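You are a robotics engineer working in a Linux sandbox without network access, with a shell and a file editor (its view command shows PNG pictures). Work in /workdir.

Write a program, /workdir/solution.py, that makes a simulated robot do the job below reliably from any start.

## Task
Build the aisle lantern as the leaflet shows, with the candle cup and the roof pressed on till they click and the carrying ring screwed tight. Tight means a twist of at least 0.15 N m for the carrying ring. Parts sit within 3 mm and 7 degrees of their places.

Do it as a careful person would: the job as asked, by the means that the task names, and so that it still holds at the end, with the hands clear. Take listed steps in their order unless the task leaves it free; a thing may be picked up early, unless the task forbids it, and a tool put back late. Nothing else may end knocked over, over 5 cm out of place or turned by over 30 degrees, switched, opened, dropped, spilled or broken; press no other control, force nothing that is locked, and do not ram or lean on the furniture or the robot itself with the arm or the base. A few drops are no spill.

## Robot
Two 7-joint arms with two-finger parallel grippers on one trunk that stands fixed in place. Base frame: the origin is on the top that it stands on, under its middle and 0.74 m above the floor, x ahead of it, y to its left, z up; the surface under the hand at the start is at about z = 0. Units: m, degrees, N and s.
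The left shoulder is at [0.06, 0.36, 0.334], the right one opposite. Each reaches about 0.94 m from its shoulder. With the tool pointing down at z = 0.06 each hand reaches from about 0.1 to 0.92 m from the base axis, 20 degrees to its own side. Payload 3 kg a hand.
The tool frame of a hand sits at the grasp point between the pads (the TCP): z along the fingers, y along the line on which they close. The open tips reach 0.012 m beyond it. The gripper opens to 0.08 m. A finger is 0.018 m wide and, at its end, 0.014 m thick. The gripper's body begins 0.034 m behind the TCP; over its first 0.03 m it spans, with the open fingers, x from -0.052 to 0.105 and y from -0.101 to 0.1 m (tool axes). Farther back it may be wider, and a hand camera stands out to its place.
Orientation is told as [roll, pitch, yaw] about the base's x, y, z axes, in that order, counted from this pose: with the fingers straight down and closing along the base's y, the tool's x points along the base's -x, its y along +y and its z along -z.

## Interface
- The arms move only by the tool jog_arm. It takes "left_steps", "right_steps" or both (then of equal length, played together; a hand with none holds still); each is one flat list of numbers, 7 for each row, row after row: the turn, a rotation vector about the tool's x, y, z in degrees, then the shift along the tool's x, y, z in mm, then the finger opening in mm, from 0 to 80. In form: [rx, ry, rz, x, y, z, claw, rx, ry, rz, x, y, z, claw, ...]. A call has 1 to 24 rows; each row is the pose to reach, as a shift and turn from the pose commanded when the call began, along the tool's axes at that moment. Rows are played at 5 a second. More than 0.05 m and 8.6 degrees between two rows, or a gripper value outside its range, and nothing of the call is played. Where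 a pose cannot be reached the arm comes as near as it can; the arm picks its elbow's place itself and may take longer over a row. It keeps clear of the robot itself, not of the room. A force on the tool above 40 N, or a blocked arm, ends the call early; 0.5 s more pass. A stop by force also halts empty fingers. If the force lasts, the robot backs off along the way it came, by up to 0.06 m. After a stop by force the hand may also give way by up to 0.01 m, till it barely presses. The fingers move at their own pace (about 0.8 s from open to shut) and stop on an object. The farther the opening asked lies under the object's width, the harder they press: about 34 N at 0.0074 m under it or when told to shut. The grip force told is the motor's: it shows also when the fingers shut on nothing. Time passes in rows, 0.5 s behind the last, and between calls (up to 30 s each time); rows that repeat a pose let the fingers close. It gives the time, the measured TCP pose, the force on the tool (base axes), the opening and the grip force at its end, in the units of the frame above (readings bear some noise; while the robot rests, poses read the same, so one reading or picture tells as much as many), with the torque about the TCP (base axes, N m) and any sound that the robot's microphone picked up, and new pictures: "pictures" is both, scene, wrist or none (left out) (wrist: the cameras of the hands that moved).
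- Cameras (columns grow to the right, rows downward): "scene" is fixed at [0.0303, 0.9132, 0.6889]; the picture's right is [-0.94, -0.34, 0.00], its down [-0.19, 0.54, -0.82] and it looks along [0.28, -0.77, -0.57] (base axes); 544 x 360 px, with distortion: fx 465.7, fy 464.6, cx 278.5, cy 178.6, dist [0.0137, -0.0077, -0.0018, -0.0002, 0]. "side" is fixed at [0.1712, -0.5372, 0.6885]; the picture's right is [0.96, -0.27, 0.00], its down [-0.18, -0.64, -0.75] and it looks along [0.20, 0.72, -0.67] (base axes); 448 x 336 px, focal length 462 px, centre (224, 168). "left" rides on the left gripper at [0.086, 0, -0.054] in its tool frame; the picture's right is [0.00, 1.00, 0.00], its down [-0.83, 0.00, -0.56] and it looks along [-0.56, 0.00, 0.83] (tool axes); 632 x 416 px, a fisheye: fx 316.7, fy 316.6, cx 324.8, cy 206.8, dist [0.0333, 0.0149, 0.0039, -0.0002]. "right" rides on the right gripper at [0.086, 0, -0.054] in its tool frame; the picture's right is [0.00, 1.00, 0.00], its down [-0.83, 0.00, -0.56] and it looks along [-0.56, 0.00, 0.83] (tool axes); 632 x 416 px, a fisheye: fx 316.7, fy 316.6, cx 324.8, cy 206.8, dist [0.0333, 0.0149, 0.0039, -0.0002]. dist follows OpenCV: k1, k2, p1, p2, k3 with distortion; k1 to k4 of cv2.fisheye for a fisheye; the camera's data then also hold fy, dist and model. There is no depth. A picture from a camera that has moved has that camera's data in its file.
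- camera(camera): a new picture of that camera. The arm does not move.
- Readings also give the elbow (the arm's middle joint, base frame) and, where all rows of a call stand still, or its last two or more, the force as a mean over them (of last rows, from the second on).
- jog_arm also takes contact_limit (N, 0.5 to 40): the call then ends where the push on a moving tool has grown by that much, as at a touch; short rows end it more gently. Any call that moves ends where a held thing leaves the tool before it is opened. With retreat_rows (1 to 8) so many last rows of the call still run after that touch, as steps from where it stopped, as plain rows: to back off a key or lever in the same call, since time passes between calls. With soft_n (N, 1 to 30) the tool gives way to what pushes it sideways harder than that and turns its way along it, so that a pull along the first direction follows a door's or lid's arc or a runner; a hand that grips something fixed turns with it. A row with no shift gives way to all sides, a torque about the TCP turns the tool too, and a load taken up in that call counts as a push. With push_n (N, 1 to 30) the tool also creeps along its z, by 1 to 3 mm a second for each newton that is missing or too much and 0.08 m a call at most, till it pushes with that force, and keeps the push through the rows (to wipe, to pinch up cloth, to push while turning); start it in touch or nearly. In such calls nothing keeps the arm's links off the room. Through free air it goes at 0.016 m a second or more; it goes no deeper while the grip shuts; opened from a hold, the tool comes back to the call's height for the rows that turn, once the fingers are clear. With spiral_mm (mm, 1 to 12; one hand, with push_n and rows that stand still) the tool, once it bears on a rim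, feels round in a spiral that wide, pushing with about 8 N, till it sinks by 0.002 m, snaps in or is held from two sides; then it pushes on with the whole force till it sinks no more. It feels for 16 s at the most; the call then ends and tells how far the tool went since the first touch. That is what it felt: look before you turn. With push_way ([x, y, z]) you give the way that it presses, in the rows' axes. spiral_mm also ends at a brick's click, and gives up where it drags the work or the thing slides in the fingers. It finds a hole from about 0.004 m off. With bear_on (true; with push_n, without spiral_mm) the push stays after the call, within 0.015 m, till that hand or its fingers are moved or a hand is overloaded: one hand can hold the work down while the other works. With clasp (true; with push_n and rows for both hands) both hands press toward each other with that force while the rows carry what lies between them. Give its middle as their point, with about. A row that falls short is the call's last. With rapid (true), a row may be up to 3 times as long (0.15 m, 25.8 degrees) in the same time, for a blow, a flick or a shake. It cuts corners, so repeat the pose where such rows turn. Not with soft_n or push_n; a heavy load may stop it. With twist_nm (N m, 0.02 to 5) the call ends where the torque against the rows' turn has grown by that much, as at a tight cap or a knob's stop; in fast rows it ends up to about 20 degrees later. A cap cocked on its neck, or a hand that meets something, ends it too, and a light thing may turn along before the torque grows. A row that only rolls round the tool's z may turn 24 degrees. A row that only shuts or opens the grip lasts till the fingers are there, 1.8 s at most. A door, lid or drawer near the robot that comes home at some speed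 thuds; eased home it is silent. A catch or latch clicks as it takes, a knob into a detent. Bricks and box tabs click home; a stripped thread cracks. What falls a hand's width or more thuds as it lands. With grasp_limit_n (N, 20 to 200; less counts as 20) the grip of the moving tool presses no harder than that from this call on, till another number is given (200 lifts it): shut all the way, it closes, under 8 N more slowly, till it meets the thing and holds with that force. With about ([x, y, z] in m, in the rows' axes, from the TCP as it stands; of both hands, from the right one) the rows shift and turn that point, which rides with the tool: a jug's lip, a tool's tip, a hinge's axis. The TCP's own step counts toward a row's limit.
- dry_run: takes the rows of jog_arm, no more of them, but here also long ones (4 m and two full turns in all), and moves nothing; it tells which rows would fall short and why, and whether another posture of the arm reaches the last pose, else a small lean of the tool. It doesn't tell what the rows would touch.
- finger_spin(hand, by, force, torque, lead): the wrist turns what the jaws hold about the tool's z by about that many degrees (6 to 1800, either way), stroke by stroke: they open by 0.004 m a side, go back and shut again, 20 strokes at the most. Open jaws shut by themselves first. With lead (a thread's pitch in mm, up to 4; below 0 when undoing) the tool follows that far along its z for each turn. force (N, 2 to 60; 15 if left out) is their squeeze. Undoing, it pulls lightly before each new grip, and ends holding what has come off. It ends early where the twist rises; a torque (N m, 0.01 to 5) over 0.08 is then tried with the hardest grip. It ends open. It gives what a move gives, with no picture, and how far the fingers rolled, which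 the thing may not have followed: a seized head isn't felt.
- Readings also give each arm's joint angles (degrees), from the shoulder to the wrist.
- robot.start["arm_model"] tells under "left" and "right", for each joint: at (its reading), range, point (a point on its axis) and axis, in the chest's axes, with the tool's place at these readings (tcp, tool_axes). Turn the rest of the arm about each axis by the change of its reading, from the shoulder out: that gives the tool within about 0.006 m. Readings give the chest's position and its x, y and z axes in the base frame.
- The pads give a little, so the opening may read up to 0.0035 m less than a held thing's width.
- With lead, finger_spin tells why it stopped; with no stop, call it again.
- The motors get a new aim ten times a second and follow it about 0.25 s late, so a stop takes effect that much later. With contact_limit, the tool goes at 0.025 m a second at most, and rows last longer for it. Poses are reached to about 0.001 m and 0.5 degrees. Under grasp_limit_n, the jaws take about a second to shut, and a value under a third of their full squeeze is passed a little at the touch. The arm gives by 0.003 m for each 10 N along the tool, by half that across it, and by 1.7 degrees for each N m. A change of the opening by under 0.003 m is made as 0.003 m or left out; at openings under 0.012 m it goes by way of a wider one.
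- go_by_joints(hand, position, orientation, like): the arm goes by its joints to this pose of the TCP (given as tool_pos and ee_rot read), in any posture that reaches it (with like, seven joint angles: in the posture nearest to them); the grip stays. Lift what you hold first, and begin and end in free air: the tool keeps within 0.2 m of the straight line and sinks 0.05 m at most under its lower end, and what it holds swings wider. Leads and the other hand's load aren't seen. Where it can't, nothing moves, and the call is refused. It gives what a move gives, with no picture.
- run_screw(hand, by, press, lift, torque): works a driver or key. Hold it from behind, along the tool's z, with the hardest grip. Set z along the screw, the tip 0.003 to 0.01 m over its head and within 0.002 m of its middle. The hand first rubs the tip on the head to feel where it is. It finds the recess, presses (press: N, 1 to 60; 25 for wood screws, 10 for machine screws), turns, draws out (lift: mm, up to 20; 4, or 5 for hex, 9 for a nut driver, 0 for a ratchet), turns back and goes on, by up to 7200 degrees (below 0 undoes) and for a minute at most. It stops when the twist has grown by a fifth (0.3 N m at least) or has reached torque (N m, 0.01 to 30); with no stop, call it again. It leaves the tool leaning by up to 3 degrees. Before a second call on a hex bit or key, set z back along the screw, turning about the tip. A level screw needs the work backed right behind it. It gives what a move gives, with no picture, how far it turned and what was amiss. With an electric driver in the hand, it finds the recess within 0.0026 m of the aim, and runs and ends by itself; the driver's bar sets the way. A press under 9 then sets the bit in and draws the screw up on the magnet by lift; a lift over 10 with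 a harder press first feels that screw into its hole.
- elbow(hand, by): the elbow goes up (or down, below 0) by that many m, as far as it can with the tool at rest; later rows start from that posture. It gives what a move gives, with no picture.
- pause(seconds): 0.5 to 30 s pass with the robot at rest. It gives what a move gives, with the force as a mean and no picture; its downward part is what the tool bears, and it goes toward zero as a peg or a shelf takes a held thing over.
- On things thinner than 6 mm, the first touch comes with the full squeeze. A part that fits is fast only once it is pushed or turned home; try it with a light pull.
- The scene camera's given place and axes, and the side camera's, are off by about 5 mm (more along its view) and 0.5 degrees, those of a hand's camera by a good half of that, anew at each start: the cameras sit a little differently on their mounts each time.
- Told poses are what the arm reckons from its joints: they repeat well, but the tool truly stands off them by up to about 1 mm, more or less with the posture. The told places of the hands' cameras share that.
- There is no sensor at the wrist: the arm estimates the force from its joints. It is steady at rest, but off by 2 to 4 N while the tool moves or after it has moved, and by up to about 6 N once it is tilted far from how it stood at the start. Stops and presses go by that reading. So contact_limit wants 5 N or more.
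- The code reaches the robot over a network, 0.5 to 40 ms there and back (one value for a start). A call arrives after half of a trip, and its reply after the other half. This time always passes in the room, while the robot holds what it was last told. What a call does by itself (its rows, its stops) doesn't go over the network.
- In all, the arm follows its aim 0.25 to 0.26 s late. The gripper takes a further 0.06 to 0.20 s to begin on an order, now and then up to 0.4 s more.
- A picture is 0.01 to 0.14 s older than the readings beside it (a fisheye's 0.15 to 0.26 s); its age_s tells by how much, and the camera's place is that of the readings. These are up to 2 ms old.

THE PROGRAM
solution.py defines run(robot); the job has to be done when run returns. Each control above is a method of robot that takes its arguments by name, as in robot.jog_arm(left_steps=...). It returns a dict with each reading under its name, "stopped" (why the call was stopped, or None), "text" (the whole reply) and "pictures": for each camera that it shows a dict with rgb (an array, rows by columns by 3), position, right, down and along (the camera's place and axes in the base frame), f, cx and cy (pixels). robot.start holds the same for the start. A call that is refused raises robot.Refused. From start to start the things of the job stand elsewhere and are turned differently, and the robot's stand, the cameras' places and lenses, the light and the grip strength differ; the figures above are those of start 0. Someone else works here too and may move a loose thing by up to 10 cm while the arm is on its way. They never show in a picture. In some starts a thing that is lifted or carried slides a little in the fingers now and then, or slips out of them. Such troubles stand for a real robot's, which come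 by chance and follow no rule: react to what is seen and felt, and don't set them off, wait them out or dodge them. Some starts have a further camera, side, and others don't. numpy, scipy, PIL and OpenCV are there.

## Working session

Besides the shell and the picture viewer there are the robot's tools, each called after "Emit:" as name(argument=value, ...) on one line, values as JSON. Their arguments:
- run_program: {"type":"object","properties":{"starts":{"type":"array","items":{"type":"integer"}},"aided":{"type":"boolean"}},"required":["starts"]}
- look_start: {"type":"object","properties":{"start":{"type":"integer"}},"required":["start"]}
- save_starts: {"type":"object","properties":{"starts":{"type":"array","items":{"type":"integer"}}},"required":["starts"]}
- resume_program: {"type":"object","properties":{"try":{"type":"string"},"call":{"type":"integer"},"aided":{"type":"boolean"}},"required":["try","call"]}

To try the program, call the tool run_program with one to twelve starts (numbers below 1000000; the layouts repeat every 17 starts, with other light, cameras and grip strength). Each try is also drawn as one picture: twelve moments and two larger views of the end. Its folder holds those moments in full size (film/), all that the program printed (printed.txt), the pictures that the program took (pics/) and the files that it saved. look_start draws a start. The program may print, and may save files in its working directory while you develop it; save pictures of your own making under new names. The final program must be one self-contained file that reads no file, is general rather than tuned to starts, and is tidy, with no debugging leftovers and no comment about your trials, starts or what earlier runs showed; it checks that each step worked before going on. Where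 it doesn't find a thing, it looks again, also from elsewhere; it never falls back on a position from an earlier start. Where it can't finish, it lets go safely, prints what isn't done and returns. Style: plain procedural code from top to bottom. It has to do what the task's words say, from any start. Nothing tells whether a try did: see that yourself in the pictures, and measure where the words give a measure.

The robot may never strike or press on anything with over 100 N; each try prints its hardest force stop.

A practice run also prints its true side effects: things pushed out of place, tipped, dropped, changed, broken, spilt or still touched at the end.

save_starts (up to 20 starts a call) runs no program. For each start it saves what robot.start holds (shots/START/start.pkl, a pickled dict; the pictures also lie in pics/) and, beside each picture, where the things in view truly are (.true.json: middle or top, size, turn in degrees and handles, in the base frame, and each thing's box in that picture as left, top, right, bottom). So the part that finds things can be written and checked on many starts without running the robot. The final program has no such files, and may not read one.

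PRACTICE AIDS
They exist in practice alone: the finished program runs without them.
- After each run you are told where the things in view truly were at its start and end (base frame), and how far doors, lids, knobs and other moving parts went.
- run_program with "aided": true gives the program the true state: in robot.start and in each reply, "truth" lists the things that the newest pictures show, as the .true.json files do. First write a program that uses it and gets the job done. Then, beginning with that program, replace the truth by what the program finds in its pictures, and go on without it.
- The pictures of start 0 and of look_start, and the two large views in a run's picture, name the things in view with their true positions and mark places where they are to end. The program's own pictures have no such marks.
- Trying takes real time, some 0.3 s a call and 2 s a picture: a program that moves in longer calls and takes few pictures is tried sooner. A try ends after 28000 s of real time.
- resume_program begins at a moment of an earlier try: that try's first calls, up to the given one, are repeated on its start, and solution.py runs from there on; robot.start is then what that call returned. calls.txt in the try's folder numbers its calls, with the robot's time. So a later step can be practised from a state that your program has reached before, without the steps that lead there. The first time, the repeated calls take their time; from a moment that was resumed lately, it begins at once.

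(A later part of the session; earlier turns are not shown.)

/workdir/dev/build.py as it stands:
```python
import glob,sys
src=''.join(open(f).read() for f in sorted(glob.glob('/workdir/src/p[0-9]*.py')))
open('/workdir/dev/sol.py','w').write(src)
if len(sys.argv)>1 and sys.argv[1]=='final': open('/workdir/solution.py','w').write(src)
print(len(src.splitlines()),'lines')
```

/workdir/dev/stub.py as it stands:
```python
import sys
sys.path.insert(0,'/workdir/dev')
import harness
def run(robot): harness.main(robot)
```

```bash
cd /workdir; cat src/p6_plan.py
```

```text
# ---------------------------------------------------------------- choosing grips

LIFT = 0.14
# For each thing: the least and the greatest width at which the fingers may find it, and their opening before.
GRIPPED = {"frame": (0.005, 0.017, 0.034), "cup": (0.0415, 0.0475, 0.062), "candle": (0.0325, 0.0385, 0.054),
           "pane": (0.001, 0.006, 0.022), "roof": (0.0326, 0.0386, 0.056), "hood": (0.0505, 0.0565, 0.072),
           "ring": (0.0235, 0.0295, 0.068), "loop": (0.0025, 0.0085, 0.024)}
# How far over its foot a thing that stands is gripped.
GRIP_HEIGHTS = {"cup": 0.038, "candle": 0.036, "pane": 0.114, "roof": 0.063, "hood": 0.013}
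# The grip on the ring's loop for screwing, in the ring's frame.
LOOP_GRIP = shift(z=0.047) @ DOWN
# A flat pane is gripped with its head tipped up by this much; the hand first stands this far off that grip.
TIPPED_UP, STAND_OFF = turn("x", -45), shift(0, -0.055, 0.032)


def opening_for(name, pose):
    return 0.076 if lies(pose) and name != "ring" else GRIPPED[kind_of(name)][2]


def footing(pose):
    """The pose of a thing that stands. For one that lies, a level pose under its foot end, however it is rolled."""
    if not lies(pose):
        return pose
    return shift(*carried(pose, np.array([0, 0, 0.0056]))[:2]) @ turn("z", heading(pose[:3, 2]))


def pitched(height, pitch):
    """The tool at that height over the table, or as much higher as keeps its tips off it. A pitch raises the camera."""
    tips = 0.012 * np.cos(np.radians(pitch)) + 0.009 * abs(np.sin(np.radians(pitch)))
    return shift(z=max(height, tips + 0.002)) @ turn("y", pitch) @ DOWN


def grips_for(job, name, pose, goals, for_building):
    """Pairs of effort and tool pose in the thing's own frame, the plainest first."""
    kind = kind_of(name)
    if kind == "frame" and "roof" in job.lantern:
        grips = [(0, np.array([shift(z=0.229) @ turn("z", yaw) @ DOWN for yaw in range(0, 360, 30)]))]
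    elif kind == "frame":
        # Pushed by a post at its back, the frame digs its front edge into the table.
        ahead = unit(carried(inverse(pose), goals[0][:3, 3]))
        posts = [turn("z", corner) @ shift(0.052, 0.052) for corner in QUARTERS]
        slants = {0: QUARTERS, 20: (0, 90), -20: (180, 270), 40: (0, 90), 60: (0, 90)}  # The hand leans outward.
        grips = [(0.8 - ahead @ post[:3, 3] / 0.07 + abs(pitch) / 20, post @ turn("z", yaw) @ pitched(0.124, pitch))
                 for post in posts for pitch, yaws in slants.items() for yaw in yaws if ahead @ post[:3, 3] > -0.01]
    elif kind == "ring" and for_building:
        # The other hand needs the side of the loop free, so the camera is turned or raised from there.
        grips = [(pitch / 30, inverse(pose) @ footing(pose) @ turn("z", yaw) @ pitched(0.0155, pitch))
                 for yaw, pitch in ((0, 0), (180, 30), (180, 45))]
    elif lies_flat(name, pose):
        grips = [(abs(pitch) / 30, np.array([STAND_OFF @ TIPPED_UP @ turn("z", side) @ pitched(0.119, pitch) for side in (0, 180)]))
                 for pitch in (0, 15, -15)]
    elif upside_down(pose):
        grips = [(abs(pitch) / 30, inverse(HEADSTANDS[name]) @ pitched(0.022 if name == "cup" else 0.013, pitch))
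                 for pitch in (0, 15, -18, 30)]
    elif lies(pose) and for_building:
        grips = []
    elif lies(pose) and goals and not lies(goals[0]):
        # Only a steeply slanted hand stays off the table both while the thing lies and once it is stood up.
        grips = [(0, shift(-0.001, 0, 0.04) @ turn("yz", (66, 180)) @ DOWN), (0, shift(-0.005, 0, 0.043) @ turn("y", -38) @ DOWN)]
    elif lies(pose) or kind == "ring":
        # From aslant the closing fingers turn the thing to suit themselves. Steep pitches need some height.
        thick, middle = (carried(pose, np.array([0, 0, z])) for z in
                         {"ring": (0.0065, 0.026), "candle": (0.025, 0.025), "cup": (0.036, 0.024)}[kind])
        pitches = {0: 0.0155, 15: 0, -18: 0, 30: 0, 42: 0, 52: 0.024, -30: 0.027, 60: 0.0325}
        grips = [(abs(pitch) / 40 + effort, np.array([
            inverse(pose) @ shift(*place[:2]) @ turn("z", heading(pose[:3, 2]) + side + yaw) @ pitched(max(place[2], least), pitch)
            for side in (0, 180) for yaw in yaws])) for pitch, least in pitches.items() if least < thick[2] + 0.011
            for effort, place, yaws in ((0, thick, (0, -15, 15)), (0.6, thick, (-45, -30, 30, 45)), (1.2, middle, (60, 75, 90, 105, 120)))]
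    else:
        pitches = (0,) if for_building and kind in ("cup", "candle", "roof") else (0, 15, -18, 30, -30, 42, 52, 62)
        grips = [(max(pitch / 30, -pitch / 20) + abs(aside) * 40, shift(aside) @ pitched(GRIP_HEIGHTS[kind], pitch))
                 for pitch in pitches for aside in ((0, 0.02, -0.02) if kind == "pane" else (0,))]
    return sorted(grips, key=lambda grip: grip[0])


def alike(name, poses):
    """All the poses in which a thing looks as it does in one of these."""
    period = 360 if name == "frame" else PERIODS.get(kind_of(name), 15)
    return np.array([pose @ turn("z", angle) for pose in poses for angle in range(0, 360, 360 if lies(pose) else period)])


def height_over(goal):
    """From how far up a thing is lowered to a goal, so that it clears the frame's posts."""
    return max(0.08, 0.16 - goal[2, 3])


def best_reach(job, hand, name, poses, grip, height):
    """The easiest of the thing's poses at which to hold it in that grip, coming down from that height, or None."""
    postures, costs = postures_for(job, hand, poses @ grip)
    usable = costs < 2.5
    if not usable.any():
        return None
    poses, tools = (np.broadcast_to(each, usable.shape + (4, 4))[usable] for each in (poses, poses @ grip))
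    postures, costs = postures[usable], costs[usable]
    paths = [postures]
    for part in (0.5, 1):
        postures, reached = solve(job.arms[hand], shift(z=part * height) @ tools, postures)
        costs = np.where(reached, np.maximum(costs, strain(job.arms[hand], postures)), np.inf)
        paths.insert(0, postures)
    costs += np.abs(postures - posture_of(job, hand)).mean(axis=1) / 500 + failures_near(job, hand, postures)
    costs += (np.abs(np.diff(paths, axis=0)).max(axis=(0, 2)) / 20 - 1.5).clip(0)  # The elbow should not have to swing round.
    around = surroundings(job, hand, job.lantern if name == "frame" else [name])
    best = None
    for index in np.argsort(costs):
        if costs[index] >= (best.cost if best else 2.5):
            break
        path = np.array(paths)[:, index]
        gap = clearance(job, hand, path, around, opening_for(name, poses[index])).min()
        cost = costs[index] + 0.01 / np.clip(gap, 1e-4, 0.03) - 1 / 3
        if gap > 0.006 and cost < (best.cost if best else np.inf):
            best = SimpleNamespace(hand=hand, cost=cost, pose=poses[index], tool=tools[index], postures=path,
                                   height=height)
    return best


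def plan_grip(job, name, pose, goals, hands=HANDS, for_building=True):
    """The easiest way to grip a thing at that pose with which it can also be put at one of the goals, or None."""
    best, height = None, LIFT / 2 if job.cramped and name not in PANES else LIFT
    for (effort, grip), hand in itertools.product(grips_for(job, name, pose, goals, for_building), hands):
        if best and best.cost < effort + 0.15:
            break
        plan = best_reach(job, hand, name, alike(name, [pose]), grip, height)
        if plan and goals:
            arrival = best_reach(job, hand, name, alike(name, goals), inverse(plan.pose) @ plan.tool, height_over(goals[0]))
            plan.cost += arrival.cost if arrival else np.inf
        if plan and plan.cost + effort < (best.cost if best else np.inf):
            best = plan
            best.cost += effort
            best.for_building = for_building
    return best


def free_places(job, name, count=5):
    """Poses at which a thing can be put aside, the roomiest first."""
    if kind_of(name) == "pane":
        return vacant(job, "block", SLOTS)
    pose, size = job.things[name], shape_of(name).high
    places = grid_of((0.4, 0.05), (0.2, 0.4), 0.02)
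    room = cKDTree(footprints(job, [name])).query(places)[0] - (size[2] if lies(pose) else 1.42 * size[0])
    room = np.minimum(room, np.min(-places @ job.table[:, :2].T - job.table[:, 2], axis=1) - 0.12)
    merit = np.minimum(room, 0.08) - 0.15 * np.linalg.norm(places - (0.38, 0), axis=1)
    chosen = []
    for index in np.argsort(-merit):
        if room[index] > 0.02 and all(np.linalg.norm(places[index] - other) > 0.07 for other in chosen):
            chosen.append(places[index])
    if upside_down(pose):
        return [shift(*place) @ HEADSTANDS[name] for place in chosen[:count + 3]]
    upright = [shift(*place) for place in chosen[:count + 3] if name != "ring"]
    rest = turn("z", -heading(pose[:3, 2])) @ shift(*-pose[:2, 3]) @ pose
    return upright + [shift(*place) @ turn("z", yaw) @ rest for place in chosen[:count] for yaw in QUARTERS if lies(pose)]


def handy_places(job, name, goals, hands):
    """Yields the free places from which a thing can be taken to one of the goals, the awkward ones last."""
    awkward = []
    for spot in free_places(job, name):
        if lies(spot) and name != "ring":
            plan = plan_grip(job, name, spot, [footing(spot)], for_building=False)
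        else:
            plan = plan_grip(job, name, spot, goals, hands)
        if plan and plan.cost < 1.2:
            yield spot
        elif plan:
            awkward.append((plan.cost, spot))
    for _, spot in sorted(awkward, key=lambda pair: pair[0]):
        yield spot


def stopovers(job, name, plan):
    """Yields the free places that can be reached in the planned grip and at which the thing is easier to grip."""
    grip = inverse(plan.pose) @ plan.tool
    for spot in free_places(job, name, 20):
        if lies(spot) == lies(plan.pose) and best_reach(job, plan.hand, name, alike(name, [spot]), grip, LIFT):
            if effort_to_grip(imagined(job, [], **{name: spot}), name) < plan.cost - 0.7:
                yield spot


def roomier_place(job, hemmed=None):
    """The pose to slide the frame to, away from the arms, the mast and a thing that it hems in, or None."""
    frame = job.things["frame"]
    steps = grid_of(np.zeros(2), 0.15, 0.006)
    places = frame[:2, 3] + steps
    posts = np.array([arm.points[0, :2] for arm in job.arms.values()] + [(0, 0)])
    lack = np.max(np.array([0.275, 0.275, 0.25]) - cdist(places, posts), axis=1).clip(0)
    if hemmed:
        lack += (0.3 - np.linalg.norm(places - job.things[hemmed][:2, 3], axis=1)).clip(0) / 2
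    here = np.argmin(np.linalg.norm(steps, axis=1))
    others = np.vstack([carried(inverse(frame) @ pose, form.shell) for form, pose in standing(job, job.lantern)])
    tree = cKDTree(others[:, :2])
    gaps = np.min([tree.query(part * steps @ frame[:2, :2], p=np.inf)[0] for part in np.linspace(0, 1, 12)], axis=0)
    free = gaps > min(0.08, gaps[here] - 0.001)
    best = np.argmin(np.where(free, 5 * lack + np.linalg.norm(steps, axis=1), np.inf))
    return shift(*steps[best]) @ frame if lack[here] - lack[best] > 0.012 else None


def imagined(job, gone, **placed):
    """The job as it would stand with some things gone and some at other poses."""
    things = {name: pose for name, pose in job.things.items() if name not in gone}
    return SimpleNamespace(**{**vars(job), "things": {**things, **placed}})


def effort_to_grip(job, name):
    plan = plan_grip(job, name, job.things[name], [], for_building=False)
    return plan.cost if plan else 10


def out_of_reach(job, name):
    """Breaks off the step, and allows wider swings of the elbows and lower lifts from now on."""
    job.cramped = True
    raise Trouble(f"the hands cannot get at the {name}")


def blocker_of(job, hemmed):
    """The loose neighbour whose absence would help most to grip the last of the hemmed things, and where it can go."""
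    name = hemmed[-1]
    apart = {other: distance(pose, job.things[name]) for other, pose in job.things.items()}
    places = {other: [spot for spot in free_places(job, other) if distance(spot, job.things[name]) > apart[other] + 0.04]
              for other in ("cup", "candle", "roof", "hood", "ring") if other not in job.lantern + hemmed}
    if ("roof" in job.lantern or not set(job.lantern) & set(PANES)) and roomier_place(job, name) is not None:
        places["frame"] = [roomier_place(job, name)]
    near = [other for other in places if places[other] and apart[other] < 0.25]
    if not near:
        out_of_reach(job, name)
    blocker = min(near, key=lambda other: effort_to_grip(imagined(job, group_of(job, other)), name) + apart[other])
    return blocker, places[blocker]


def pressing(pane):
    """The upright tool with its tips a little over the foot end of a flat pane."""
    return shift(*carried(pane, np.array([0, 0, 0.02]))) @ shift(z=0.026) @ turn("z", heading(pane[:3, 2])) @ DOWN


def plan_drag(job, name, perch):
    """The easiest way to press on a flat pane and drag it to a perch without running into anything, or None."""
    pane, plans = job.things[name], []
    for hand, roll in itertools.product(HANDS, (0, 180)):
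        first, last = (pressing(pose) @ turn("z", roll) for pose in (pane, perch))
        plan = best_reach(job, hand, name, pane[None], inverse(pane) @ first, LIFT)
        if plan is None:
            continue
        path = plan.postures[-1:]
        for part in np.linspace(0.1, 1, 10):
            posture, reached = solve(job.arms[hand], nudged(first, part * difference(first, last))[None], path[-1:])
            plan.cost += strain(job.arms[hand], posture[0]) / 10 if reached[0] else np.inf
            path = np.vstack([path, posture])
        swept = load_box(SimpleNamespace(name=name, in_tool=inverse(last) @ shift(z=0.012) @ perch))
        if plan.cost < 5 and clearance(job, hand, path[2:], surroundings(job, hand, [name]), load=swept).min() > 0.006:
            plan.perch, plan.last = perch, last
            plans.append(plan)
    return min(plans, key=lambda plan: plan.cost, default=None)


def plan_screwing(job, hand):
    """Postures with the tool upright over the stud, the wrist rolled from one end of its range to the other in the
    way that tightens, or None if the hand has no room for that."""
    arm = job.arms[hand]
    plan = best_reach(job, hand, "ring", alike("hood", [job.things["frame"]]), shift(z=0.215) @ LOOP_GRIP, 0.08)
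    if plan is None or plan.cost > 1.5:
        return None
    postures = np.repeat(plan.postures[-1:], 31, axis=0)
    postures[:, 6] = np.linspace(arm.low[6] + 12, arm.high[6] - 12, 31)[::int(np.sign(arm.axes[6] @ arm.tool[:3, 2]))]
    return postures if clearance(job, hand, postures, surroundings(job, hand, ["ring"])).min() > 0.003 else None


def plan_hand_over(job, giver):
    """The easiest postures for the giver to hold its load out and for the taker to stand off from the load's top."""
    taker, load = OTHER[giver], job.held[giver]
    side = 1 if taker == "left" else -1
    toward_giver = -load.in_tool[2, :3]
    if load.name == "ring":
        rolls, tilts = [90 - heading(toward_giver)], (45, 65, 85)
        grips = [grip for grip in (LOOP_GRIP, turn("z", 180) @ LOOP_GRIP) if grip[:2, 0] @ unit(toward_giver[:2]) < 0.3]
    else:
        # The hands face each other, with their fingers crossed.
        rolls, tilts = QUARTERS, (80, 100)
        grips = [turn("z", heading(load.in_tool[1]) + yaw) @ pitched(GRIP_HEIGHTS[load.name], 0) for yaw in (0, 180)]
    poses = np.array([shift(x, -0.03 * side, z) @ turn("zxz", (roll, tilt, 90 + 90 * side + yaw))
                      for x in (0.36, 0.44) for z in (0.34, 0.42) for yaw in (-25, 0, 25) for tilt in tilts for roll in rolls])
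    offers = poses @ inverse(load.in_tool)
    giving, effort = easiest_postures(job, giver, offers)
    gaps = clearance(job, giver, giving, surroundings(job, giver))
    best = None
    for grip in grips:
        taking, costs = easiest_postures(job, taker, poses @ grip)
        waiting, reached = solve(job.arms[taker], poses @ grip @ shift(z=-0.12), taking)
        costs = np.where(reached, effort + np.maximum(costs, strain(job.arms[taker], waiting)), np.inf)
        for index in np.argsort(costs)[:12]:
            gap = clearance(job, taker, waiting[index, None], surroundings(job, taker, other_posture=giving[index]), 0.024)
            cost = costs[index] + 0.01 / np.clip(min(gap[0], gaps[index]), 1e-4, 0.04)
            if cost < (best.cost if best else 5):
                best = SimpleNamespace(cost=cost, grip=grip, offer=offers[index], giving=giving[index],
                                       waiting=waiting[index])
    return best
```

```bash
cd /workdir; cat src/p7_hands.py
```

```text
# ---------------------------------------------------------------- taking things and putting them down


def anchor_of(job, name):
    """The thing that shows best where this one is."""
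    group = group_of(job, name)
    return "roof" if "roof" in group else group[0]


def look_for(job, hand, name):
    """Finds a thing anew in a picture. Returns how far it is from where it was thought to be."""
    anchor = anchor_of(job, name)
    before = job.things[anchor]
    # One view cannot tell how a clear pane lies; it can only check its place.
    if not locate(job, [take_view(job, hand)], anchor, round_about=anchor not in PANES):
        rise(job, hand, 0.3)
        find_again(job, anchor)
        return np.inf
    points = shape_of(anchor).shell
    return np.linalg.norm(carried(footing(job.things[anchor]), points) - carried(footing(before), points), axis=1).max()


def tool_for(job, hand, name, spot, height=0.0):
    """The tool's pose that brings the load, or else the tool itself, that high over a spot on a thing."""
    grip = inverse(job.held[hand].in_tool) if hand in job.held else np.eye(4)
    return shift(z=height) @ footing(job.things[name]) @ spot @ grip


def close_in(job, plan, name, spot, low):
    """Goes to a low height over a spot on a thing and checks its place by sight. Returns False if it has moved."""
    hand = plan.hand
    travel(job, hand, shift(z=plan.height) @ plan.tool, plan.postures)
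    moved = look_for(job, hand, name)
    if moved > 0.012:
        return False
    if moved > 0.004:
        move_freely(job, hand, tool_for(job, hand, name, spot, plan.height))
    for _ in range(3):
        if not move(job, hand, tool_for(job, hand, name, spot, low), contact_limit=10):
            job.failed[hand].append(plan.postures[0])
            break
        if look_for(job, hand, name) > 0.012:
            break
        if distance(tool_for(job, hand, name, spot, low), job.aim[hand]) < 0.0025:
            return True
    rise(job, hand, plan.tool[2, 3] + plan.height)
    return False


def grasp(job, hand, name, in_tool, widths, for_building=True):
    """Shuts the fingers on a thing. Returns False, with the fingers open again, if they do not find its width."""
    opening = job.opening[hand]
    set_opening(job, hand, 0, grasp_limit_n=20 if name == "candle" else 200)
    found = job.now[hand + "_grip_width"]
    if not widths[0] <= found <= widths[1]:
        set_opening(job, hand, opening)
        return False
    job.held[hand] = SimpleNamespace(name=name, gripped=in_tool, in_tool=in_tool, width=found, opening=opening,
                                     for_building=for_building)
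    return True


def release(job, hand):
    load = job.held.pop(hand)
    job.things[load.name] = tool_of(job, hand) @ load.in_tool
    set_opening(job, hand, load.opening)


def scoop(job, hand, name):
    """Slips the lower finger under the head of a flat pane and tips the pane up. Returns the tool's pose at the end."""
    pane = job.things[name]
    tool = pane @ inverse(STAND_OFF) @ inverse(pane) @ job.aim[hand]
    if move(job, hand, pane @ shift(0, -0.065, 0.01) @ inverse(pane) @ tool, contact_limit=8):
        move(job, hand, tool, contact_limit=8)
        job.things[name] = pane @ TIPPED_UP @ shift(z=-0.0065)  # Its edge slides toward the fingertip as it rises.
    return tool


def take(job, name, plan):
    """Grips a thing as planned. Returns False, with the hand up again, if that has to be planned anew."""
    hand = plan.hand
    grip = inverse(footing(job.things[name])) @ plan.tool
    variant = inverse(job.things[name]) @ plan.pose
    top = carried(job.things[name], shape_of(name).shell)[:, 2].max()
    set_opening(job, hand, opening_for(name, plan.pose))
    low = max(top + 0.025 - plan.tool[2, 3], 0.11 - (plan.tool @ job.mounts[hand])[2, 3], 0.02)
    if not close_in(job, plan, name, grip, low):
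        return False
    tool = tool_for(job, hand, name, grip)
    if move(job, hand, tool, contact_limit=8) and lies_flat(name, plan.pose):
        tool = scoop(job, hand, name)
    if distance(job.aim[hand], tool) < 0.002:
        widths = (0.003, 0.07) if lies(plan.pose) and not plan.for_building else GRIPPED[kind_of(name)]
        in_tool = inverse(job.aim[hand]) @ job.things[name] @ variant
        if grasp(job, hand, name, in_tool, widths, plan.for_building):
            return True
    job.failed[hand].append(plan.postures[0])
    rise(job, hand, plan.tool[2, 3] + plan.height)
    if name != "frame":
        lose(job, name, "was not where the fingers sought it")
    return False


def lift(job, plan):
    """Lifts what has been gripped as planned off its place."""
    rise(job, plan.hand, job.aim[plan.hand][2, 3] + plan.height)
    if job.held[plan.hand].name in job.rack:
        job.rack.remove(job.held[plan.hand].name)


def put_down(job, hand, *wanted):
    """Sets the load down at the first of the wanted spots, or else of the free places, that the hand can reach.
    If the load has swung in the fingers too far for any of them, it is left to the table to swing it back."""
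    load = job.held[hand]
    take_view(job, hand)
    for as_gripped, spot in itertools.product((False, True), [*wanted, *free_places(job, load.name, 20)]):
        in_tool = load.gripped if as_gripped else load.in_tool
        plan = best_reach(job, hand, load.name, alike(load.name, [spot]), inverse(in_tool), LIFT)
        if plan:
            travel(job, hand, shift(z=LIFT) @ plan.tool, plan.postures)
            take_view(job, hand)
            in_tool = load.gripped if as_gripped else load.in_tool
            move(job, hand, shift(z=-0.001) @ plan.pose @ inverse(in_tool), contact_limit=6)
            if distance(tool_of(job, hand) @ in_tool, plan.pose) < (0.01 if load.name in PANES or lies(spot) else 0.005):
                release(job, hand)
                job.things[load.name] = plan.pose
                if load.name in PANES:
                    job.rack.append(load.name)
            rise(job, hand, plan.tool[2, 3] + LIFT)
            if hand not in job.held:
                return
    raise Trouble(f"no place to put the {load.name} down")


def slide_frame(job, goal):
    """Slides the frame over the table by one of its posts. Once the roof is on, it is carried low by the stud."""
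    start = job.things["frame"]
    for goal in (goal, (start + goal) / 2):
        plan = plan_grip(job, "frame", start, [goal])
        if plan:
            break
    else:
        out_of_reach(job, "frame")
    if take(job, "frame", plan):
        hand = plan.hand
        load = job.held.pop(hand)
        raised = shift(z=0.015 if "roof" in job.lantern else 0.002)
        move(job, hand, raised @ job.aim[hand])
        move(job, hand, raised @ goal @ inverse(load.in_tool), contact_limit=15)
        frame = tool_of(job, hand) @ load.in_tool
        relocate(job, "frame", shift(*frame[:2, 3]) @ turn("z", heading(frame[:3, 0])))
        move(job, hand, job.things["frame"] @ inverse(load.in_tool), contact_limit=8)
        set_opening(job, hand, load.opening)
        rise(job, hand, plan.tool[2, 3] + plan.height)
        look_for(job, hand, "frame")


def move_aside(job, name, spots, hemmed=()):
    """Moves a thing to one of the spots or to a stopover, or else moves what keeps the hands from it."""
    easiest = plan_grip(job, name, job.things[name], [], for_building=False)
    if easiest:
        for spot in itertools.chain(spots, stopovers(job, name, easiest)):
            plan = plan_grip(job, name, job.things[name], [spot], for_building=False)
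            if plan:
                if take(job, name, plan):
                    lift(job, plan)
                    put_down(job, plan.hand, spot)
                return
    blocker, places = blocker_of(job, [*hemmed, name])
    if blocker == "frame":
        slide_frame(job, places[0])
    else:
        move_aside(job, blocker, places, [*hemmed, name])


def right_pane(job, name):
    """Sweeps a pane that leans on its neighbour upright, with the fingertips just over the other panes, so that it
    drops back into its slot."""
    leaning = job.things[name]
    upright = shift(*leaning[:3, 3]) @ turn("z", heading(leaning[:3, 0]))
    plan = plan_grip(imagined(job, [], **{name: upright}), name, upright, [], for_building=False)
    if plan is None:
        out_of_reach(job, name)
    hand = plan.hand
    tips = plan.tool[2, 3] - 0.012 * abs(plan.tool[2, 2]) - 0.009 * abs(plan.tool[2, 0])
    last = inverse(footing(leaning)) @ shift(z=0.134 - tips) @ plan.tool
    set_opening(job, hand, 0.06)
    if close_in(job, plan, name, shift(0.045) @ last, 0.04):
        if move(job, hand, tool_for(job, hand, name, shift(0.045) @ last), contact_limit=8):
            step = difference(job.aim[hand], tool_for(job, hand, name, last))
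            parts = np.minimum(np.arange(1, 21) / 16, 1)
            jog(job, hand, [(step * part, 0.06 - 0.046 * part) for part in parts], contact_limit=8)
            set_opening(job, hand, 0.004)
        lose(job, name, "has been pushed upright")


def drag_pane(job, name, plan):
    """Presses on a flat pane with the fingertips and drags it to the planned perch."""
    hand = plan.hand
    spot = inverse(footing(job.things[name])) @ plan.tool
    set_opening(job, hand, 0.044)
    if not close_in(job, plan, name, spot, 0.03):
        return
    pane = job.things[name]
    move(job, hand, tool_for(job, hand, name, spot), contact_limit=8)
    jog(job, hand, [(np.zeros(6), 0.044)] * 20, push_n=5)
    if job.aim[hand][2, 3] > plan.perch[2, 3]:
        if lean(pane) > 95:
            # Only its foot rests on the block, so it must not turn yet.
            move(job, hand, shift(*pane[:2, 2] * -0.035) @ job.aim[hand], 0.03, push_n=5)
        move(job, hand, shift(z=-0.0125) @ plan.last, 0.03, push_n=5)
        job.things[name] = plan.perch
    lose(job, name, "has been dragged to where a finger can get under it")


def raise_pane(job, name):
    """Lifts a pane that lies on the block if its head juts out where a finger can get under it, or else drags it
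    to such a perch."""
    block, ends = job.things["block"], np.array([(0, 0, 0), (0, 0, 0.123)])
    panes = [pane for pane in both_ways(job.things[name])
             if pane[2, 3] > 0.02 and np.all(np.abs(difference(block, pane)[:2]) < (0.1, 0.065))]
    ways = [(np.abs(carried(perch, ends) - carried(pane, ends)).max(), pane, perch)
            for pane, perch in itertools.product(panes, block @ PERCHES) if perch[:3, 2] @ pane[:3, 2] > -0.7]
    for way, pane, perch in sorted(ways, key=lambda entry: entry[0]):
        job.things[name] = pane
        plan = plan_grip(job, name, pane if way < 0.012 else perch, [])
        if plan and way < 0.012:
            if take(job, name, plan):
                job.held[plan.hand].for_building = False
                lift(job, plan)
            return
        plan = plan and plan_drag(job, name, perch)
        if plan:
            drag_pane(job, name, plan)
            return
    out_of_reach(job, name)


def sight_offer(job, taker, pose):
    """Finds the load of the other hand; it may have swung between the fingers, and the ring rolled round its axis."""
    view, giver = take_view(job, taker), OTHER[taker]
    load, tool = job.held[giver], tool_of(job, giver)
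    blockers = view.blockers + [(hand_shape(load.width), tool)]
    guesses = [tool @ turn("y", swung) @ inverse(tool) @ pose @ turn("z", roll) for swung in (0, -6, 6, -13, 13)
               for roll in ((0, -20, 20, -40, 40, -65, 65) if load.name == "ring" else (0,))]
    seen, match = best_fit(view, SHAPES[load.name], guesses, pose, (0.0015, 0.0015, 0.001, 0.03, 0.03, 0.2), blockers)
    return seen if match > 0.3 else pose


def hand_over(job, giver):
    """Passes the load to the other hand, which takes it by its top. Returns that hand."""
    taker, name = OTHER[giver], job.held[giver].name
    widths = GRIPPED["loop" if name == "ring" else name]
    plan = plan_hand_over(job, giver)
    if plan is None:
        put_down(job, giver)
        raise Trouble(f"the {name} cannot be handed over with this grip")
    set_opening(job, taker, widths[2])
    travel(job, giver, plan.offer, plan.giving[None])
    follow(job, taker, plan.waiting)
    pose = tool_of(job, giver) @ job.held[giver].in_tool
    for stand_off in (0.045, 0.025):
        pose = sight_offer(job, taker, pose)
        move_freely(job, taker, pose @ plan.grip @ shift(z=-stand_off))
    taken = move(job, taker, pose @ plan.grip, contact_limit=8) and grasp(job, taker, name, inverse(plan.grip), widths)
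    if taken:
        if upside_down(job.things[name]):
            job.things[name] = shift(*job.things[name][:2, 3])
        set_opening(job, giver, job.held.pop(giver).opening)
    move(job, taker, pose @ plan.grip @ shift(z=-0.12), 0.1)
    if not taken:
        raise Trouble(f"the other hand missed the {name}")
    return taker


def fetch(job, name, seats, hands=HANDS):
    """Lifts a thing in a grip with which it can be put into one of its seats in the frame. Returns the hand."""
    for _ in range(12):
        for hand, load in list(job.held.items()):
            if load.name == name and load.for_building:
                return hand_over(job, hand) if upside_down(job.things[name]) else hand
            put_down(job, hand)
        if name in PANES and lies(job.things[name]):
            (raise_pane if lies_flat(name, job.things[name]) else right_pane)(job, name)
            continue
        goals = [job.things["frame"] @ seat for seat in seats if not upside_down(job.things[name])]
        plan = plan_grip(job, name, job.things[name], goals, hands)
        if plan is None:
            move_aside(job, name, handy_places(job, name, goals, hands))
        elif take(job, name, plan):
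            lift(job, plan)
    raise Trouble(f"cannot get hold of the {name}")
```

```bash
cd /workdir; cat src/p8_job.py; cat dev/harness.py
```

```text
# ---------------------------------------------------------------- building the lantern

# For each part: the height of its foot when it is seated, and how far above that it first meets the lantern.
SEATS = {"cup": (0.018, 0.007), "candle": (0.051, 0.0145), "pane": (0.018, 0.124), "roof": (0.135, 0.007),
         "hood": (0.203, 0.023), "ring": (0.219, 0.007)}


def seats_for(job, name):
    """The poses in the frame at which a part can go."""
    if name == "ring":
        return [shift(z=SEATS[name][0]) @ turn("z", angle) for angle in range(0, 360, 30)]
    if name in PANES:
        return [inverse(job.things["frame"]) @ groove for groove in vacant(job, "frame", GROOVES)]
    return [shift(z=SEATS[name][0])]


def height_of_load(job, hand):
    return (tool_of(job, hand) @ job.held[hand].in_tool)[2, 3]


def push(job, hand, force):
    """Presses straight down with that force."""
    down = (-tool_of(job, hand)[2, :3]).tolist()
    jog(job, hand, [(np.zeros(6), job.opening[hand])] * 12, push_n=force, push_way=down)


def ease(job, hand):
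    """Lets the arm's spring relax until the tool barely presses."""
    excess = job.now[hand + "_ft_force"][2] - 3
    if excess > 1:
        move(job, hand, shift(z=0.0003 * excess) @ job.aim[hand])
        job.aim[hand] = tool_of(job, hand)


def enter_grooves(job, hand, seat):
    """Dips one corner of the pane into its groove and draws it up to that groove's floor, so that the other
    corner clears its post. Returns the seat, or None if the pane met something."""
    away = -np.sign((job.things["frame"] @ seat)[:3, 0] @ job.aim[hand][:3, 0])
    steps = ([(-1.5, -7, 3.5)] * 3 + [(-1.5, depth, 3.5) for depth in (-5, -3, -1.5, -0.5, 0.5)]
             + [(along, 0.5, 3.5) for along in (-1.5, -0.5, 0.5, 1, 1)]
             + [(1, depth, 3.5) for depth in (1.5, 2.5, 3.5, 4.5)] + [(0.7, 6, 2.5), (0.4, 8, 1.2), (0, 10, 0), (0, 12, 0)])
    spots = [seat @ shift(away * along / 1000, 0, SEATS["pane"][1] - depth / 1000) @ turn("y", away * tilt)
             for along, depth, tilt in steps]
    tools = [tool_for(job, hand, "frame", spot) for spot in spots]
    return seat if pass_through(job, hand, tools, contact_limit=7) else None


def feel_in(job, hand, seat):
    """Lowers the part slowly past where it meets the lantern, and a little aside each time it lands on a rim.
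    Returns the seat as it was felt, or None."""
    entry = SEATS[job.held[hand].name][1]
    along, across = (job.aim[hand][:3, :2].T @ job.things["frame"][:3, :3])[:, :2]
    for x, y in ((0, 0), (1, 0), (-1, 0), (0, 1), (0, -1), (1.3, 1.3), (-1.3, -1.3), (-1.3, 1.3), (1.3, -1.3)):
        felt = shift(*(x * along + y * across) / 1000) @ seat
        move(job, hand, tool_for(job, hand, "frame", felt, entry + 0.004), contact_limit=9)
        if move(job, hand, tool_for(job, hand, "frame", felt, entry - 0.004), 0.008, contact_limit=7):
            return felt
    return None


def lower(job, hand, seat):
    """Lowers the part in the hand from just over its seat. Returns whether it went down into it."""
    kind = kind_of(job.held[hand].name)
    height, entry = SEATS[kind]
    felt = (enter_grooves if kind == "pane" else feel_in)(job, hand, seat)
    if felt is None:
        return False
    for limit in (7, 9):
        if height + 0.0025 < height_of_load(job, hand) < height + entry - 0.002:
            move(job, hand, tool_for(job, hand, "frame", felt, -0.0005), contact_limit=limit)
    return height_of_load(job, hand) < height + 0.0035


def is_seated(job, hand, seat):
    """Looks whether the part in the hand sits at its seat."""
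    look_for(job, hand, "frame")
    error = difference(job.things["frame"] @ seat, tool_of(job, hand) @ job.held[hand].in_tool)
    return np.linalg.norm(error[:3]) < 0.004 and np.degrees(np.linalg.norm(error[3:5])) < 5


def insert(job, hand):
    """Sets the part in the hand into its seat, and keeps hold of it. Returns the seat. A part that will not go in
    is put down, to be gripped anew."""
    load = job.held[hand]
    for _ in range(5):
        goals = [job.things["frame"] @ seat for seat in seats_for(job, load.name)]
        plan = best_reach(job, hand, load.name, alike(load.name, goals), inverse(load.in_tool), height_over(goals[0]))
        if plan is None:
            break
        seat = inverse(job.things["frame"]) @ plan.pose
        job.clicked = False
        if close_in(job, plan, "frame", seat, SEATS[kind_of(load.name)][1] + 0.008):
            if lower(job, hand, seat) and (job.clicked or is_seated(job, hand, seat)):
                return seat
            rise(job, hand, plan.tool[2, 3] + plan.height)
    job.failed[hand].append(posture_of(job, hand))
    put_down(job, hand)
    raise Trouble(f"the {load.name} does not go in with this grip")


def press_home(job, hand, forces):
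    """Presses the part in the hand down, harder each time, until it clicks."""
    for force in forces:
        if not job.clicked:
            push(job, hand, force)
    if not job.clicked:
        raise Trouble(f"the {job.held[hand].name} did not click")


def install(job, name):
    """Fetches a part and sets it into the lantern."""
    hand = fetch(job, name, seats_for(job, name))
    seat = insert(job, hand)
    if name in ("cup", "roof") or job.popped and name not in PANES:
        press_home(job, hand, (28, 30, 30) if name in ("roof", "hood") else (22, 27, 30))
    ease(job, hand)
    release(job, hand)
    job.things[name] = job.things["frame"] @ seat
    job.lantern.append(name)
    job.failed, job.cramped = {hand: [] for hand in HANDS}, False
    rise(job, hand, job.aim[hand][2, 3] + height_over(seat))


def twist(job, hand, angle, sink, rows, **options):
    """Sinks the tool that far, so that it bears on the lantern, and turns it. Returns the angle that it turned."""
    before = tool_of(job, hand)
    jog(job, hand, [(np.r_[0, 0, sink, 0, 0, np.radians(part)], 0) for part in np.linspace(0, angle, rows)], **options)
    return (heading(before[:3, 0]) - heading(tool_of(job, hand)[:3, 0]) + 30) % 360 - 30


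def let_go_of_ring(job, hand):
    """Opens the fingers. Returns the torque with which the ring held against them until then."""
    torque = job.now[hand + "_ft_torque"][2]
    job.held[hand].opening = 0.06
    release(job, hand)
    job.aim[hand] = tool_of(job, hand)
    return torque - job.now[hand + "_ft_torque"][2]


def grip_loop(job, hand, foot):
    """Grips the loop of the ring on the stud, with the tool's roll as it is."""
    yaw = heading(-tool_of(job, hand)[:3, 0])
    move(job, hand, shift(*job.things["roof"][:2, 3], foot) @ turn("z", yaw) @ LOOP_GRIP, contact_limit=8)
    if not grasp(job, hand, "ring", inverse(LOOP_GRIP), GRIPPED["loop"]):
        raise Trouble("the fingers missed the ring's loop")


def reach_loop(job):
    """Has a hand stand open over the ring on the stud. Returns the hand and the wrist rolls that it can turn through."""
    ring = job.things["ring"]
    for hand in sorted(HANDS, key=lambda hand: distance(job.aim[hand], ring)):
        postures = plan_screwing(job, hand)
        if postures is not None and distance(job.aim[hand], ring @ LOOP_GRIP) < 0.01:
            return hand, postures[:, 6]
        plan = best_reach(job, hand, "ring", np.array([ring, ring @ turn("z", 180)]), LOOP_GRIP, 0.08)
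        if postures is not None and plan:
            set_opening(job, hand, 0.06)
            travel(job, hand, shift(z=0.08) @ plan.tool, plan.postures)
            return hand, postures[:, 6]
    raise Trouble("no hand can get at the ring's loop")


def screw_down(job):
    """Turns the ring on the stud by half turns until it is tight."""
    hand, roll = reach_loop(job)
    way = np.sign(roll[-1] - roll[0])
    sink = 0.0015
    for _ in range(16):
        if (posture_of(job, hand)[6] - roll[0]) * way > 180:
            jog(job, hand, [(np.radians([0, 0, 0, 0, 0, -22.5 * min(row, 8)]), 0.06) for row in range(1, 10)])
        moved = look_for(job, hand, "roof")
        if np.isinf(moved):
            raise Trouble("the lantern has moved")
        if moved > 0.006:
            # The lantern turns along with the ring unless it is pressed harder on the table.
            sink = 0.0035
        grip_loop(job, hand, max(0.215, 0.219 - 0.00125 * job.screwed / 360))
        if job.popped:
            push(job, hand, 28)
            ease(job, hand)
        job.screwed += twist(job, hand, min(180, (roll[-1] - posture_of(job, hand)[6]) * way), sink, 24, twist_nm=0.45)
        if job.now["stopped"]:
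            job.screwed += twist(job, hand, 5, sink, 6)
        if let_go_of_ring(job, hand) > 0.3 and job.screwed > 800:
            rise(job, hand, 0.36)
            return
    raise Trouble("the ring does not get tight")


def set_ring_on(job):
    """Fetches the ring, takes it by its loop and sets it on the stud."""
    givers = [OTHER[hand] for hand in HANDS if plan_screwing(job, hand) is not None]
    hand = fetch(job, "ring", [], givers)
    if job.held[hand].width > 0.015:
        hand = hand_over(job, hand)
    insert(job, hand)
    ease(job, hand)
    let_go_of_ring(job, hand)
    job.lantern.append("ring")


def make_room(job):
    """Slides the frame away from the arms' feet if the hands lack room there."""
    for _ in range(4):
        goal = roomier_place(job)
        if goal is None:
            return
        slide_frame(job, goal)


def keep_in_reach(job, name, before):
    """Moves a part, or else the frame while that can still be done, if the lantern would hem the part in once the
    parts that come before it are on."""
    for _ in range(4):
        later = imagined(job, set(PANES) - {name},
                         **{part: job.things["frame"] @ shift(z=SEATS[part][0]) for part in before})
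        effort_later = effort_to_grip(later, name)
        if effort_later < 2.6:
            return
        effort, goal = effort_to_grip(job, name), roomier_place(job, name)
        if effort < (effort_later - 1 if goal is None else 2):
            move_aside(job, name, handy_places(later, name, [], HANDS))
        elif goal is not None:
            slide_frame(job, goal)
        else:
            return


def begin(robot):
    start = robot.start
    job = SimpleNamespace(robot=robot, now=start, arms={hand: read_arm(start, hand) for hand in HANDS}, things={},
                          held={}, opening={hand: 0.08 for hand in HANDS}, failed={hand: [] for hand in HANDS},
                          lantern=["frame"], rack=["block"], clicked=False, popped=False, screwed=0,
                          cramped=False, fallen=None, dropped=set())
    job.aim = {hand: tool_of(job, hand) for hand in HANDS}
    views = {name: read_view(picture) for name, picture in start["pictures"].items()}
    job.mounts = {hand: inverse(tool_of(job, hand)) @ views[hand].camera for hand in HANDS}
    job.table, job.wall = find_table(views.values())
    return job


def find_fallen(job, name):
    """Finds a thing that has slipped out of the fingers."""
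    if name in PANES:
        find_pane(job, name)
        return
    pose, frame = job.things[name], job.things["frame"]
    over_seat = np.linalg.norm(pose[:2, 3] - frame[:2, 3]) < 0.01
    job.things[name] = shift(*pose[:2, 3], over_seat * SEATS[name][0]) @ turn("z", heading(pose[:3, 0]))
    job.dropped.add(name)
    find_again(job, name)


def clear_hands(job):
    """Takes the hands up, with the fingers open unless they hold a loose part."""
    for hand in HANDS:
        if hand in job.held and job.held[hand].name in job.lantern:
            release(job, hand)
        if hand not in job.held:
            set_opening(job, hand, max(job.opening[hand], 0.03))
        rise(job, hand, 0.31)


def do_step(job, step):
    if job.fallen:
        find_fallen(job, job.fallen)
        job.fallen = None
    if step == "survey":
        for hand in HANDS:
            rise(job, hand, 0.4)
        first_survey(job)
    elif step == "frame":
        make_room(job)
    elif step == "ring":
        set_ring_on(job)
    elif step == "screwing":
        screw_down(job)
    elif step == "clearing":
        for name in (*PANES, "roof"):
            keep_in_reach(job, name, [])
        keep_in_reach(job, "ring", ["roof", "hood"])
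        keep_in_reach(job, "hood", ["roof"])
    elif step in PANES:
        # The panes are all alike. One that has fallen flat waits until the others are out of its way.
        loose = sorted((name for name in PANES if name not in job.lantern), key=lambda name: lies_flat(name, job.things[name]))
        if len(loose) >= len(PANES) - PANES.index(step):
            install(job, loose[0])
    elif step not in job.lantern:
        install(job, step)


def persist(job, step):
    """Tries a step until it works, ten times and a quarter of an hour at the most. Returns whether it did."""
    deadline = job.now["time_s"] + 900
    for attempt in itertools.takewhile(lambda _: job.now["time_s"] < deadline, range(10)):
        try:
            if attempt:
                clear_hands(job)
            do_step(job, step)
            return True
        except (Trouble, job.robot.Refused) as trouble:
            print(f"{step}: {trouble}")
    return False


def let_go_safely(job):
    """Puts down what the hands hold, if need be on what lies under them, and takes them up."""
    for hand in HANDS:
        with suppress(Trouble, job.robot.Refused):
            clear_hands(job)
            if hand in job.held:
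                put_down(job, hand)
        with suppress(Trouble, job.robot.Refused):
            if hand in job.held:
                move(job, hand, shift(z=-job.aim[hand][2, 3]) @ job.aim[hand], contact_limit=6)
                job.held[hand].opening = job.held[hand].width + 0.008
                release(job, hand)
            clear_hands(job)


def run(robot):
    job = begin(robot)
    steps = ["survey", "frame", "cup", "candle", "clearing", *PANES, "roof", "hood", "ring", "screwing"]
    for index, step in enumerate(steps):
        if not persist(job, step) and step not in ("frame", "clearing"):  # These two only make room.
            let_go_safely(job)
            print("Not done:", ", ".join(steps[index:]))
            return
    print("Not done: the roof has come unclicked" if job.popped else "The lantern is built.")
import pickle,time,sys,traceback,functools,numpy as np
import sol, truth
LIMIT=[1400]; LOG=[]; TAG=['']; TRUE={}; JOB=[None]; CALLS=[]
class Spy:
    def __init__(s,r,verbose=False):
        s._r=r; s.start=r.start; s.Refused=r.Refused; s.last=r.start; s.v=verbose; s.truth=[]; s.n=0
    def __getattr__(s,n):
        f=getattr(s._r,n)
        def call(**k):
            if s.last['time_s']>LIMIT[0]: raise RuntimeError('dev time limit')
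            try: r=f(**k)
            except s.Refused: print('  [refused]',n,k.get('hand'),np.round(k.get('like',[])),np.round(k.get('position',[]),2),'from',np.round(s.last.get(str(k.get('hand'))+'_joint angles',[]))); raise
            s.n+=1
            if 'left_tool_pos' in r: s.last=r
            CALLS.append((TAG[0],n,k,{a:b for a,b in r.items() if a!='pictures'}))
            for c,p in (r.get('pictures') or {}).items():
                LOG.append((TAG[0],c,{**s.last,**r,'pictures':{c:p}}))
                s.truth=r.get('truth') or []
                TRUE.clear(); TRUE.update(truth.true_things(s.truth))
            if n=='go_by_joints' and 'like' in k:
                d=np.array(r[k['hand']+'_joint angles'])-k['like']
                if np.abs(d).max()>10: print('  [posture off]',k['hand'],np.round(k['like']),np.round(d))
            if n in('jog_arm','go_by_joints','pause'):
                ex=[l[:150] for l in r['text'].split('\n') if l.startswith('heard') or 'out of reach' in l]
                if r.get('stopped') and 'as much as was asked' not in r['stopped']: ex.append(r['stopped'][:90])
                if ex and s.v: print(f'  [{s.n} t{r["time_s"]:.0f} {TAG[0]}]',ex)
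            return r
        return call
def err(name,pose):
    c=[v for k,v in TRUE.items() if sol.kind_of(k)==sol.kind_of(name)]
    if not c: return ''
    t=min(c,key=lambda v:sol.distance(v,pose)); per=sol.PERIODS.get(sol.kind_of(name),0)
    if name=='ring': per=0
    d=(pose[:3,3]-t[:3,3])*1000; a=(sol.heading(pose[:3,0])-sol.heading(t[:3,0])+per/2)%per-per/2 if per else 0
    return f'err({d[0]:.1f},{d[1]:.1f},{d[2]:.1f};{a:.0f})'
def wrap(name,after=None,tag=None):
    f=getattr(sol,name)
    @functools.wraps(f)
    def g(*a,**k):
        old=TAG[0]
        if tag: TAG[0]=tag(*a,**k)
        try: r=f(*a,**k)
        finally: TAG[0]=old
        if after: after(r,*a,**k)
        return r
    setattr(sol,name,g)
STATE={}
def snap():
    j=JOB[0]
    if j is not None: STATE[len(LOG)-1]=pickle.loads(pickle.dumps({k:v for k,v in vars(j).items() if k not in('robot','now','arms')}))
def instrument():
    def begun(r,*a): JOB[0]=r
    wrap('begin',begun)
    wrap('take_view',lambda r,*a:snap())
    def looked(r,job,hand,name,*a):
        an=sol.anchor_of(job,name); t=f'  #{len(LOG)-1} look {hand[0]} {an} moved {r*1000:.1f} {err(an,job.things[an])}'
        if hand in job.held:
            l=job.held[hand]; t+=f' | {l.name} {err(l.name,sol.tool_of(job,hand)@l.in_tool)}'
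        print(t)
    wrap('look_for',looked)
    def took(r,job,name,plan): print(f'take {name} {plan.hand} cost {plan.cost:.1f} lean {180-sol.lean(plan.tool):.0f} ->',r,job.now[plan.hand+'_grip_width'],'t',job.now['time_s'])
    wrap('take',took,lambda job,name,plan:'take '+name)
    wrap('insert',None,lambda job,hand,*a:'ins '+job.held[hand].name)
    wrap('install',None,lambda job,name:name)
    wrap('right_pane',lambda r,*a:print('righted'),lambda job,name:'right '+name)
    wrap('put_down',lambda r,*a:print('put down'),lambda job,hand,*a:'put '+job.held[hand].name)
    wrap('hand_over',lambda r,*a:print('handed over'),lambda *a:'hand over'); wrap('screw_down',None,lambda *a:'screw')
    wrap('lower',lambda r,job,hand,seat:print(' lower',r,round(sol.height_of_load(job,hand)-seat[2,3],4),job.clicked))
    wrap('push',lambda r,job,hand,f:print(' pushed',f,job.clicked,job.now[hand+'_ft_force']))
    wrap('let_go_of_ring',lambda r,job,hand:print(' stroke',round(job.screwed),round(r,2)))
    wrap('sight_offer',lambda r,job,taker,ring:print(' ring seen',np.round(sol.difference(ring,r),3)))
    wrap('slide_frame',lambda r,*a:print('slid frame'))
    wrap('find_again',lambda r,job,name:print('found again',name),lambda job,name:'find '+name)
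def save(): pickle.dump(LOG,open('log.pkl','wb')); pickle.dump((STATE,CALLS),open('state.pkl','wb'))
def main(robot,fn=None):
    out=sys.stdout; sys.stdout=open('trace.txt','w',buffering=1)
    instrument(); t0=time.time(); spy=Spy(robot,True)
    try: (fn or sol.run)(spy)
    except Exception: traceback.print_exc(file=sys.stdout)
    print('END calls',spy.n,'pics',len(LOG),'sim',spy.last['time_s'],'real',round(time.time()-t0),'cpu',round(time.process_time()))
    save(); sys.stdout=out
def number(): 
    import os; return int(os.getcwd().split('start')[-1])
def survey(spy):
    job=sol.begin(spy); sol.persist(job,'survey'); return job
def drop(job,hand,rows,tilt=0,aside=np.zeros(3),roll=0):
    """lift at the usual pace and let go in the given row"""
    load=job.held.pop(hand); T=job.aim[hand]
    R=[(sol.difference(T,sol.shift(*aside*(i>=2))@sol.shift(z=0.0175*min(i,8))@T@sol.turn('yx',(-tilt*min(i,8)/8,roll*min(i,8)/8))),0 if i<rows else min(0.08,load.width+0.005)) for i in range(1,11)]
    sol.jog(job,hand,R); job.things[load.name]=T@load.in_tool; job.now=job.robot.pause(seconds=2)
    sol.lose(job,load.name,'was dropped on purpose')
def true_state(name):
    out={}
    for l in LOG[-4:]:
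        for t in l[2].get('truth') or []:
            if truth.NAMES.get(t['name'])==sol.kind_of(name) and (t['tilt']>5 or name not in sol.PANES): out[str(t['centre'])]=(t['centre'],t['yaw'],t['tilt'])
    return list(out.values())
def tumble(spy,steps=('frame','cup','candle','pane 1','pane 2')):
    job=survey(spy); rng=np.random.default_rng(number()); lift=sol.lift; count={}
    def bad_lift(job,hand):
        name=job.held[hand].name; n=count.get(name,0)
        tipped=sol.lean(job.things[name])>10
        if tipped: count[name]=9
        if n>=3 or tipped or name not in steps: return lift(job,hand)
        count[name]=n+1
        if name in sol.PANES:
            nb=min((p for p in job.rack[1:] if p!=name),key=lambda p:sol.distance(job.things[p],job.things[name]))
            drop(job,hand,int(rng.integers(4,7)),aside=-sol.unit(job.things[nb][:3,3]-job.things[name][:3,3])*0.0008*(n+1))
        else: drop(job,hand,int(rng.integers(6,8)),50+5*n)
    sol.lift=bad_lift
    wrap('find_fallen',lambda r,job,name:print('FOUND',name,'lean',round(sol.lean(job.things[name])),'at',np.round(sol.carried(job.things[name],(sol.shape_of(name).low+sol.shape_of(name).high)/2),3),'head',round(sol.heading(job.things[name][:3,2])),true_state(name)))
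    for step in steps:
        n=0
        def once(job,step,f=sol.do_step):
            f(job,step)
        if not sol.persist(job,step): print('GAVE UP',step,true_state(step)); break
```

```bash
cd /workdir/dev; export OMP_NUM_THREADS=1; python3 build.py; cd ..; cp dev/stub.py solution.py; cp -r src src_bak_1120
```

```text
2147 lines
```

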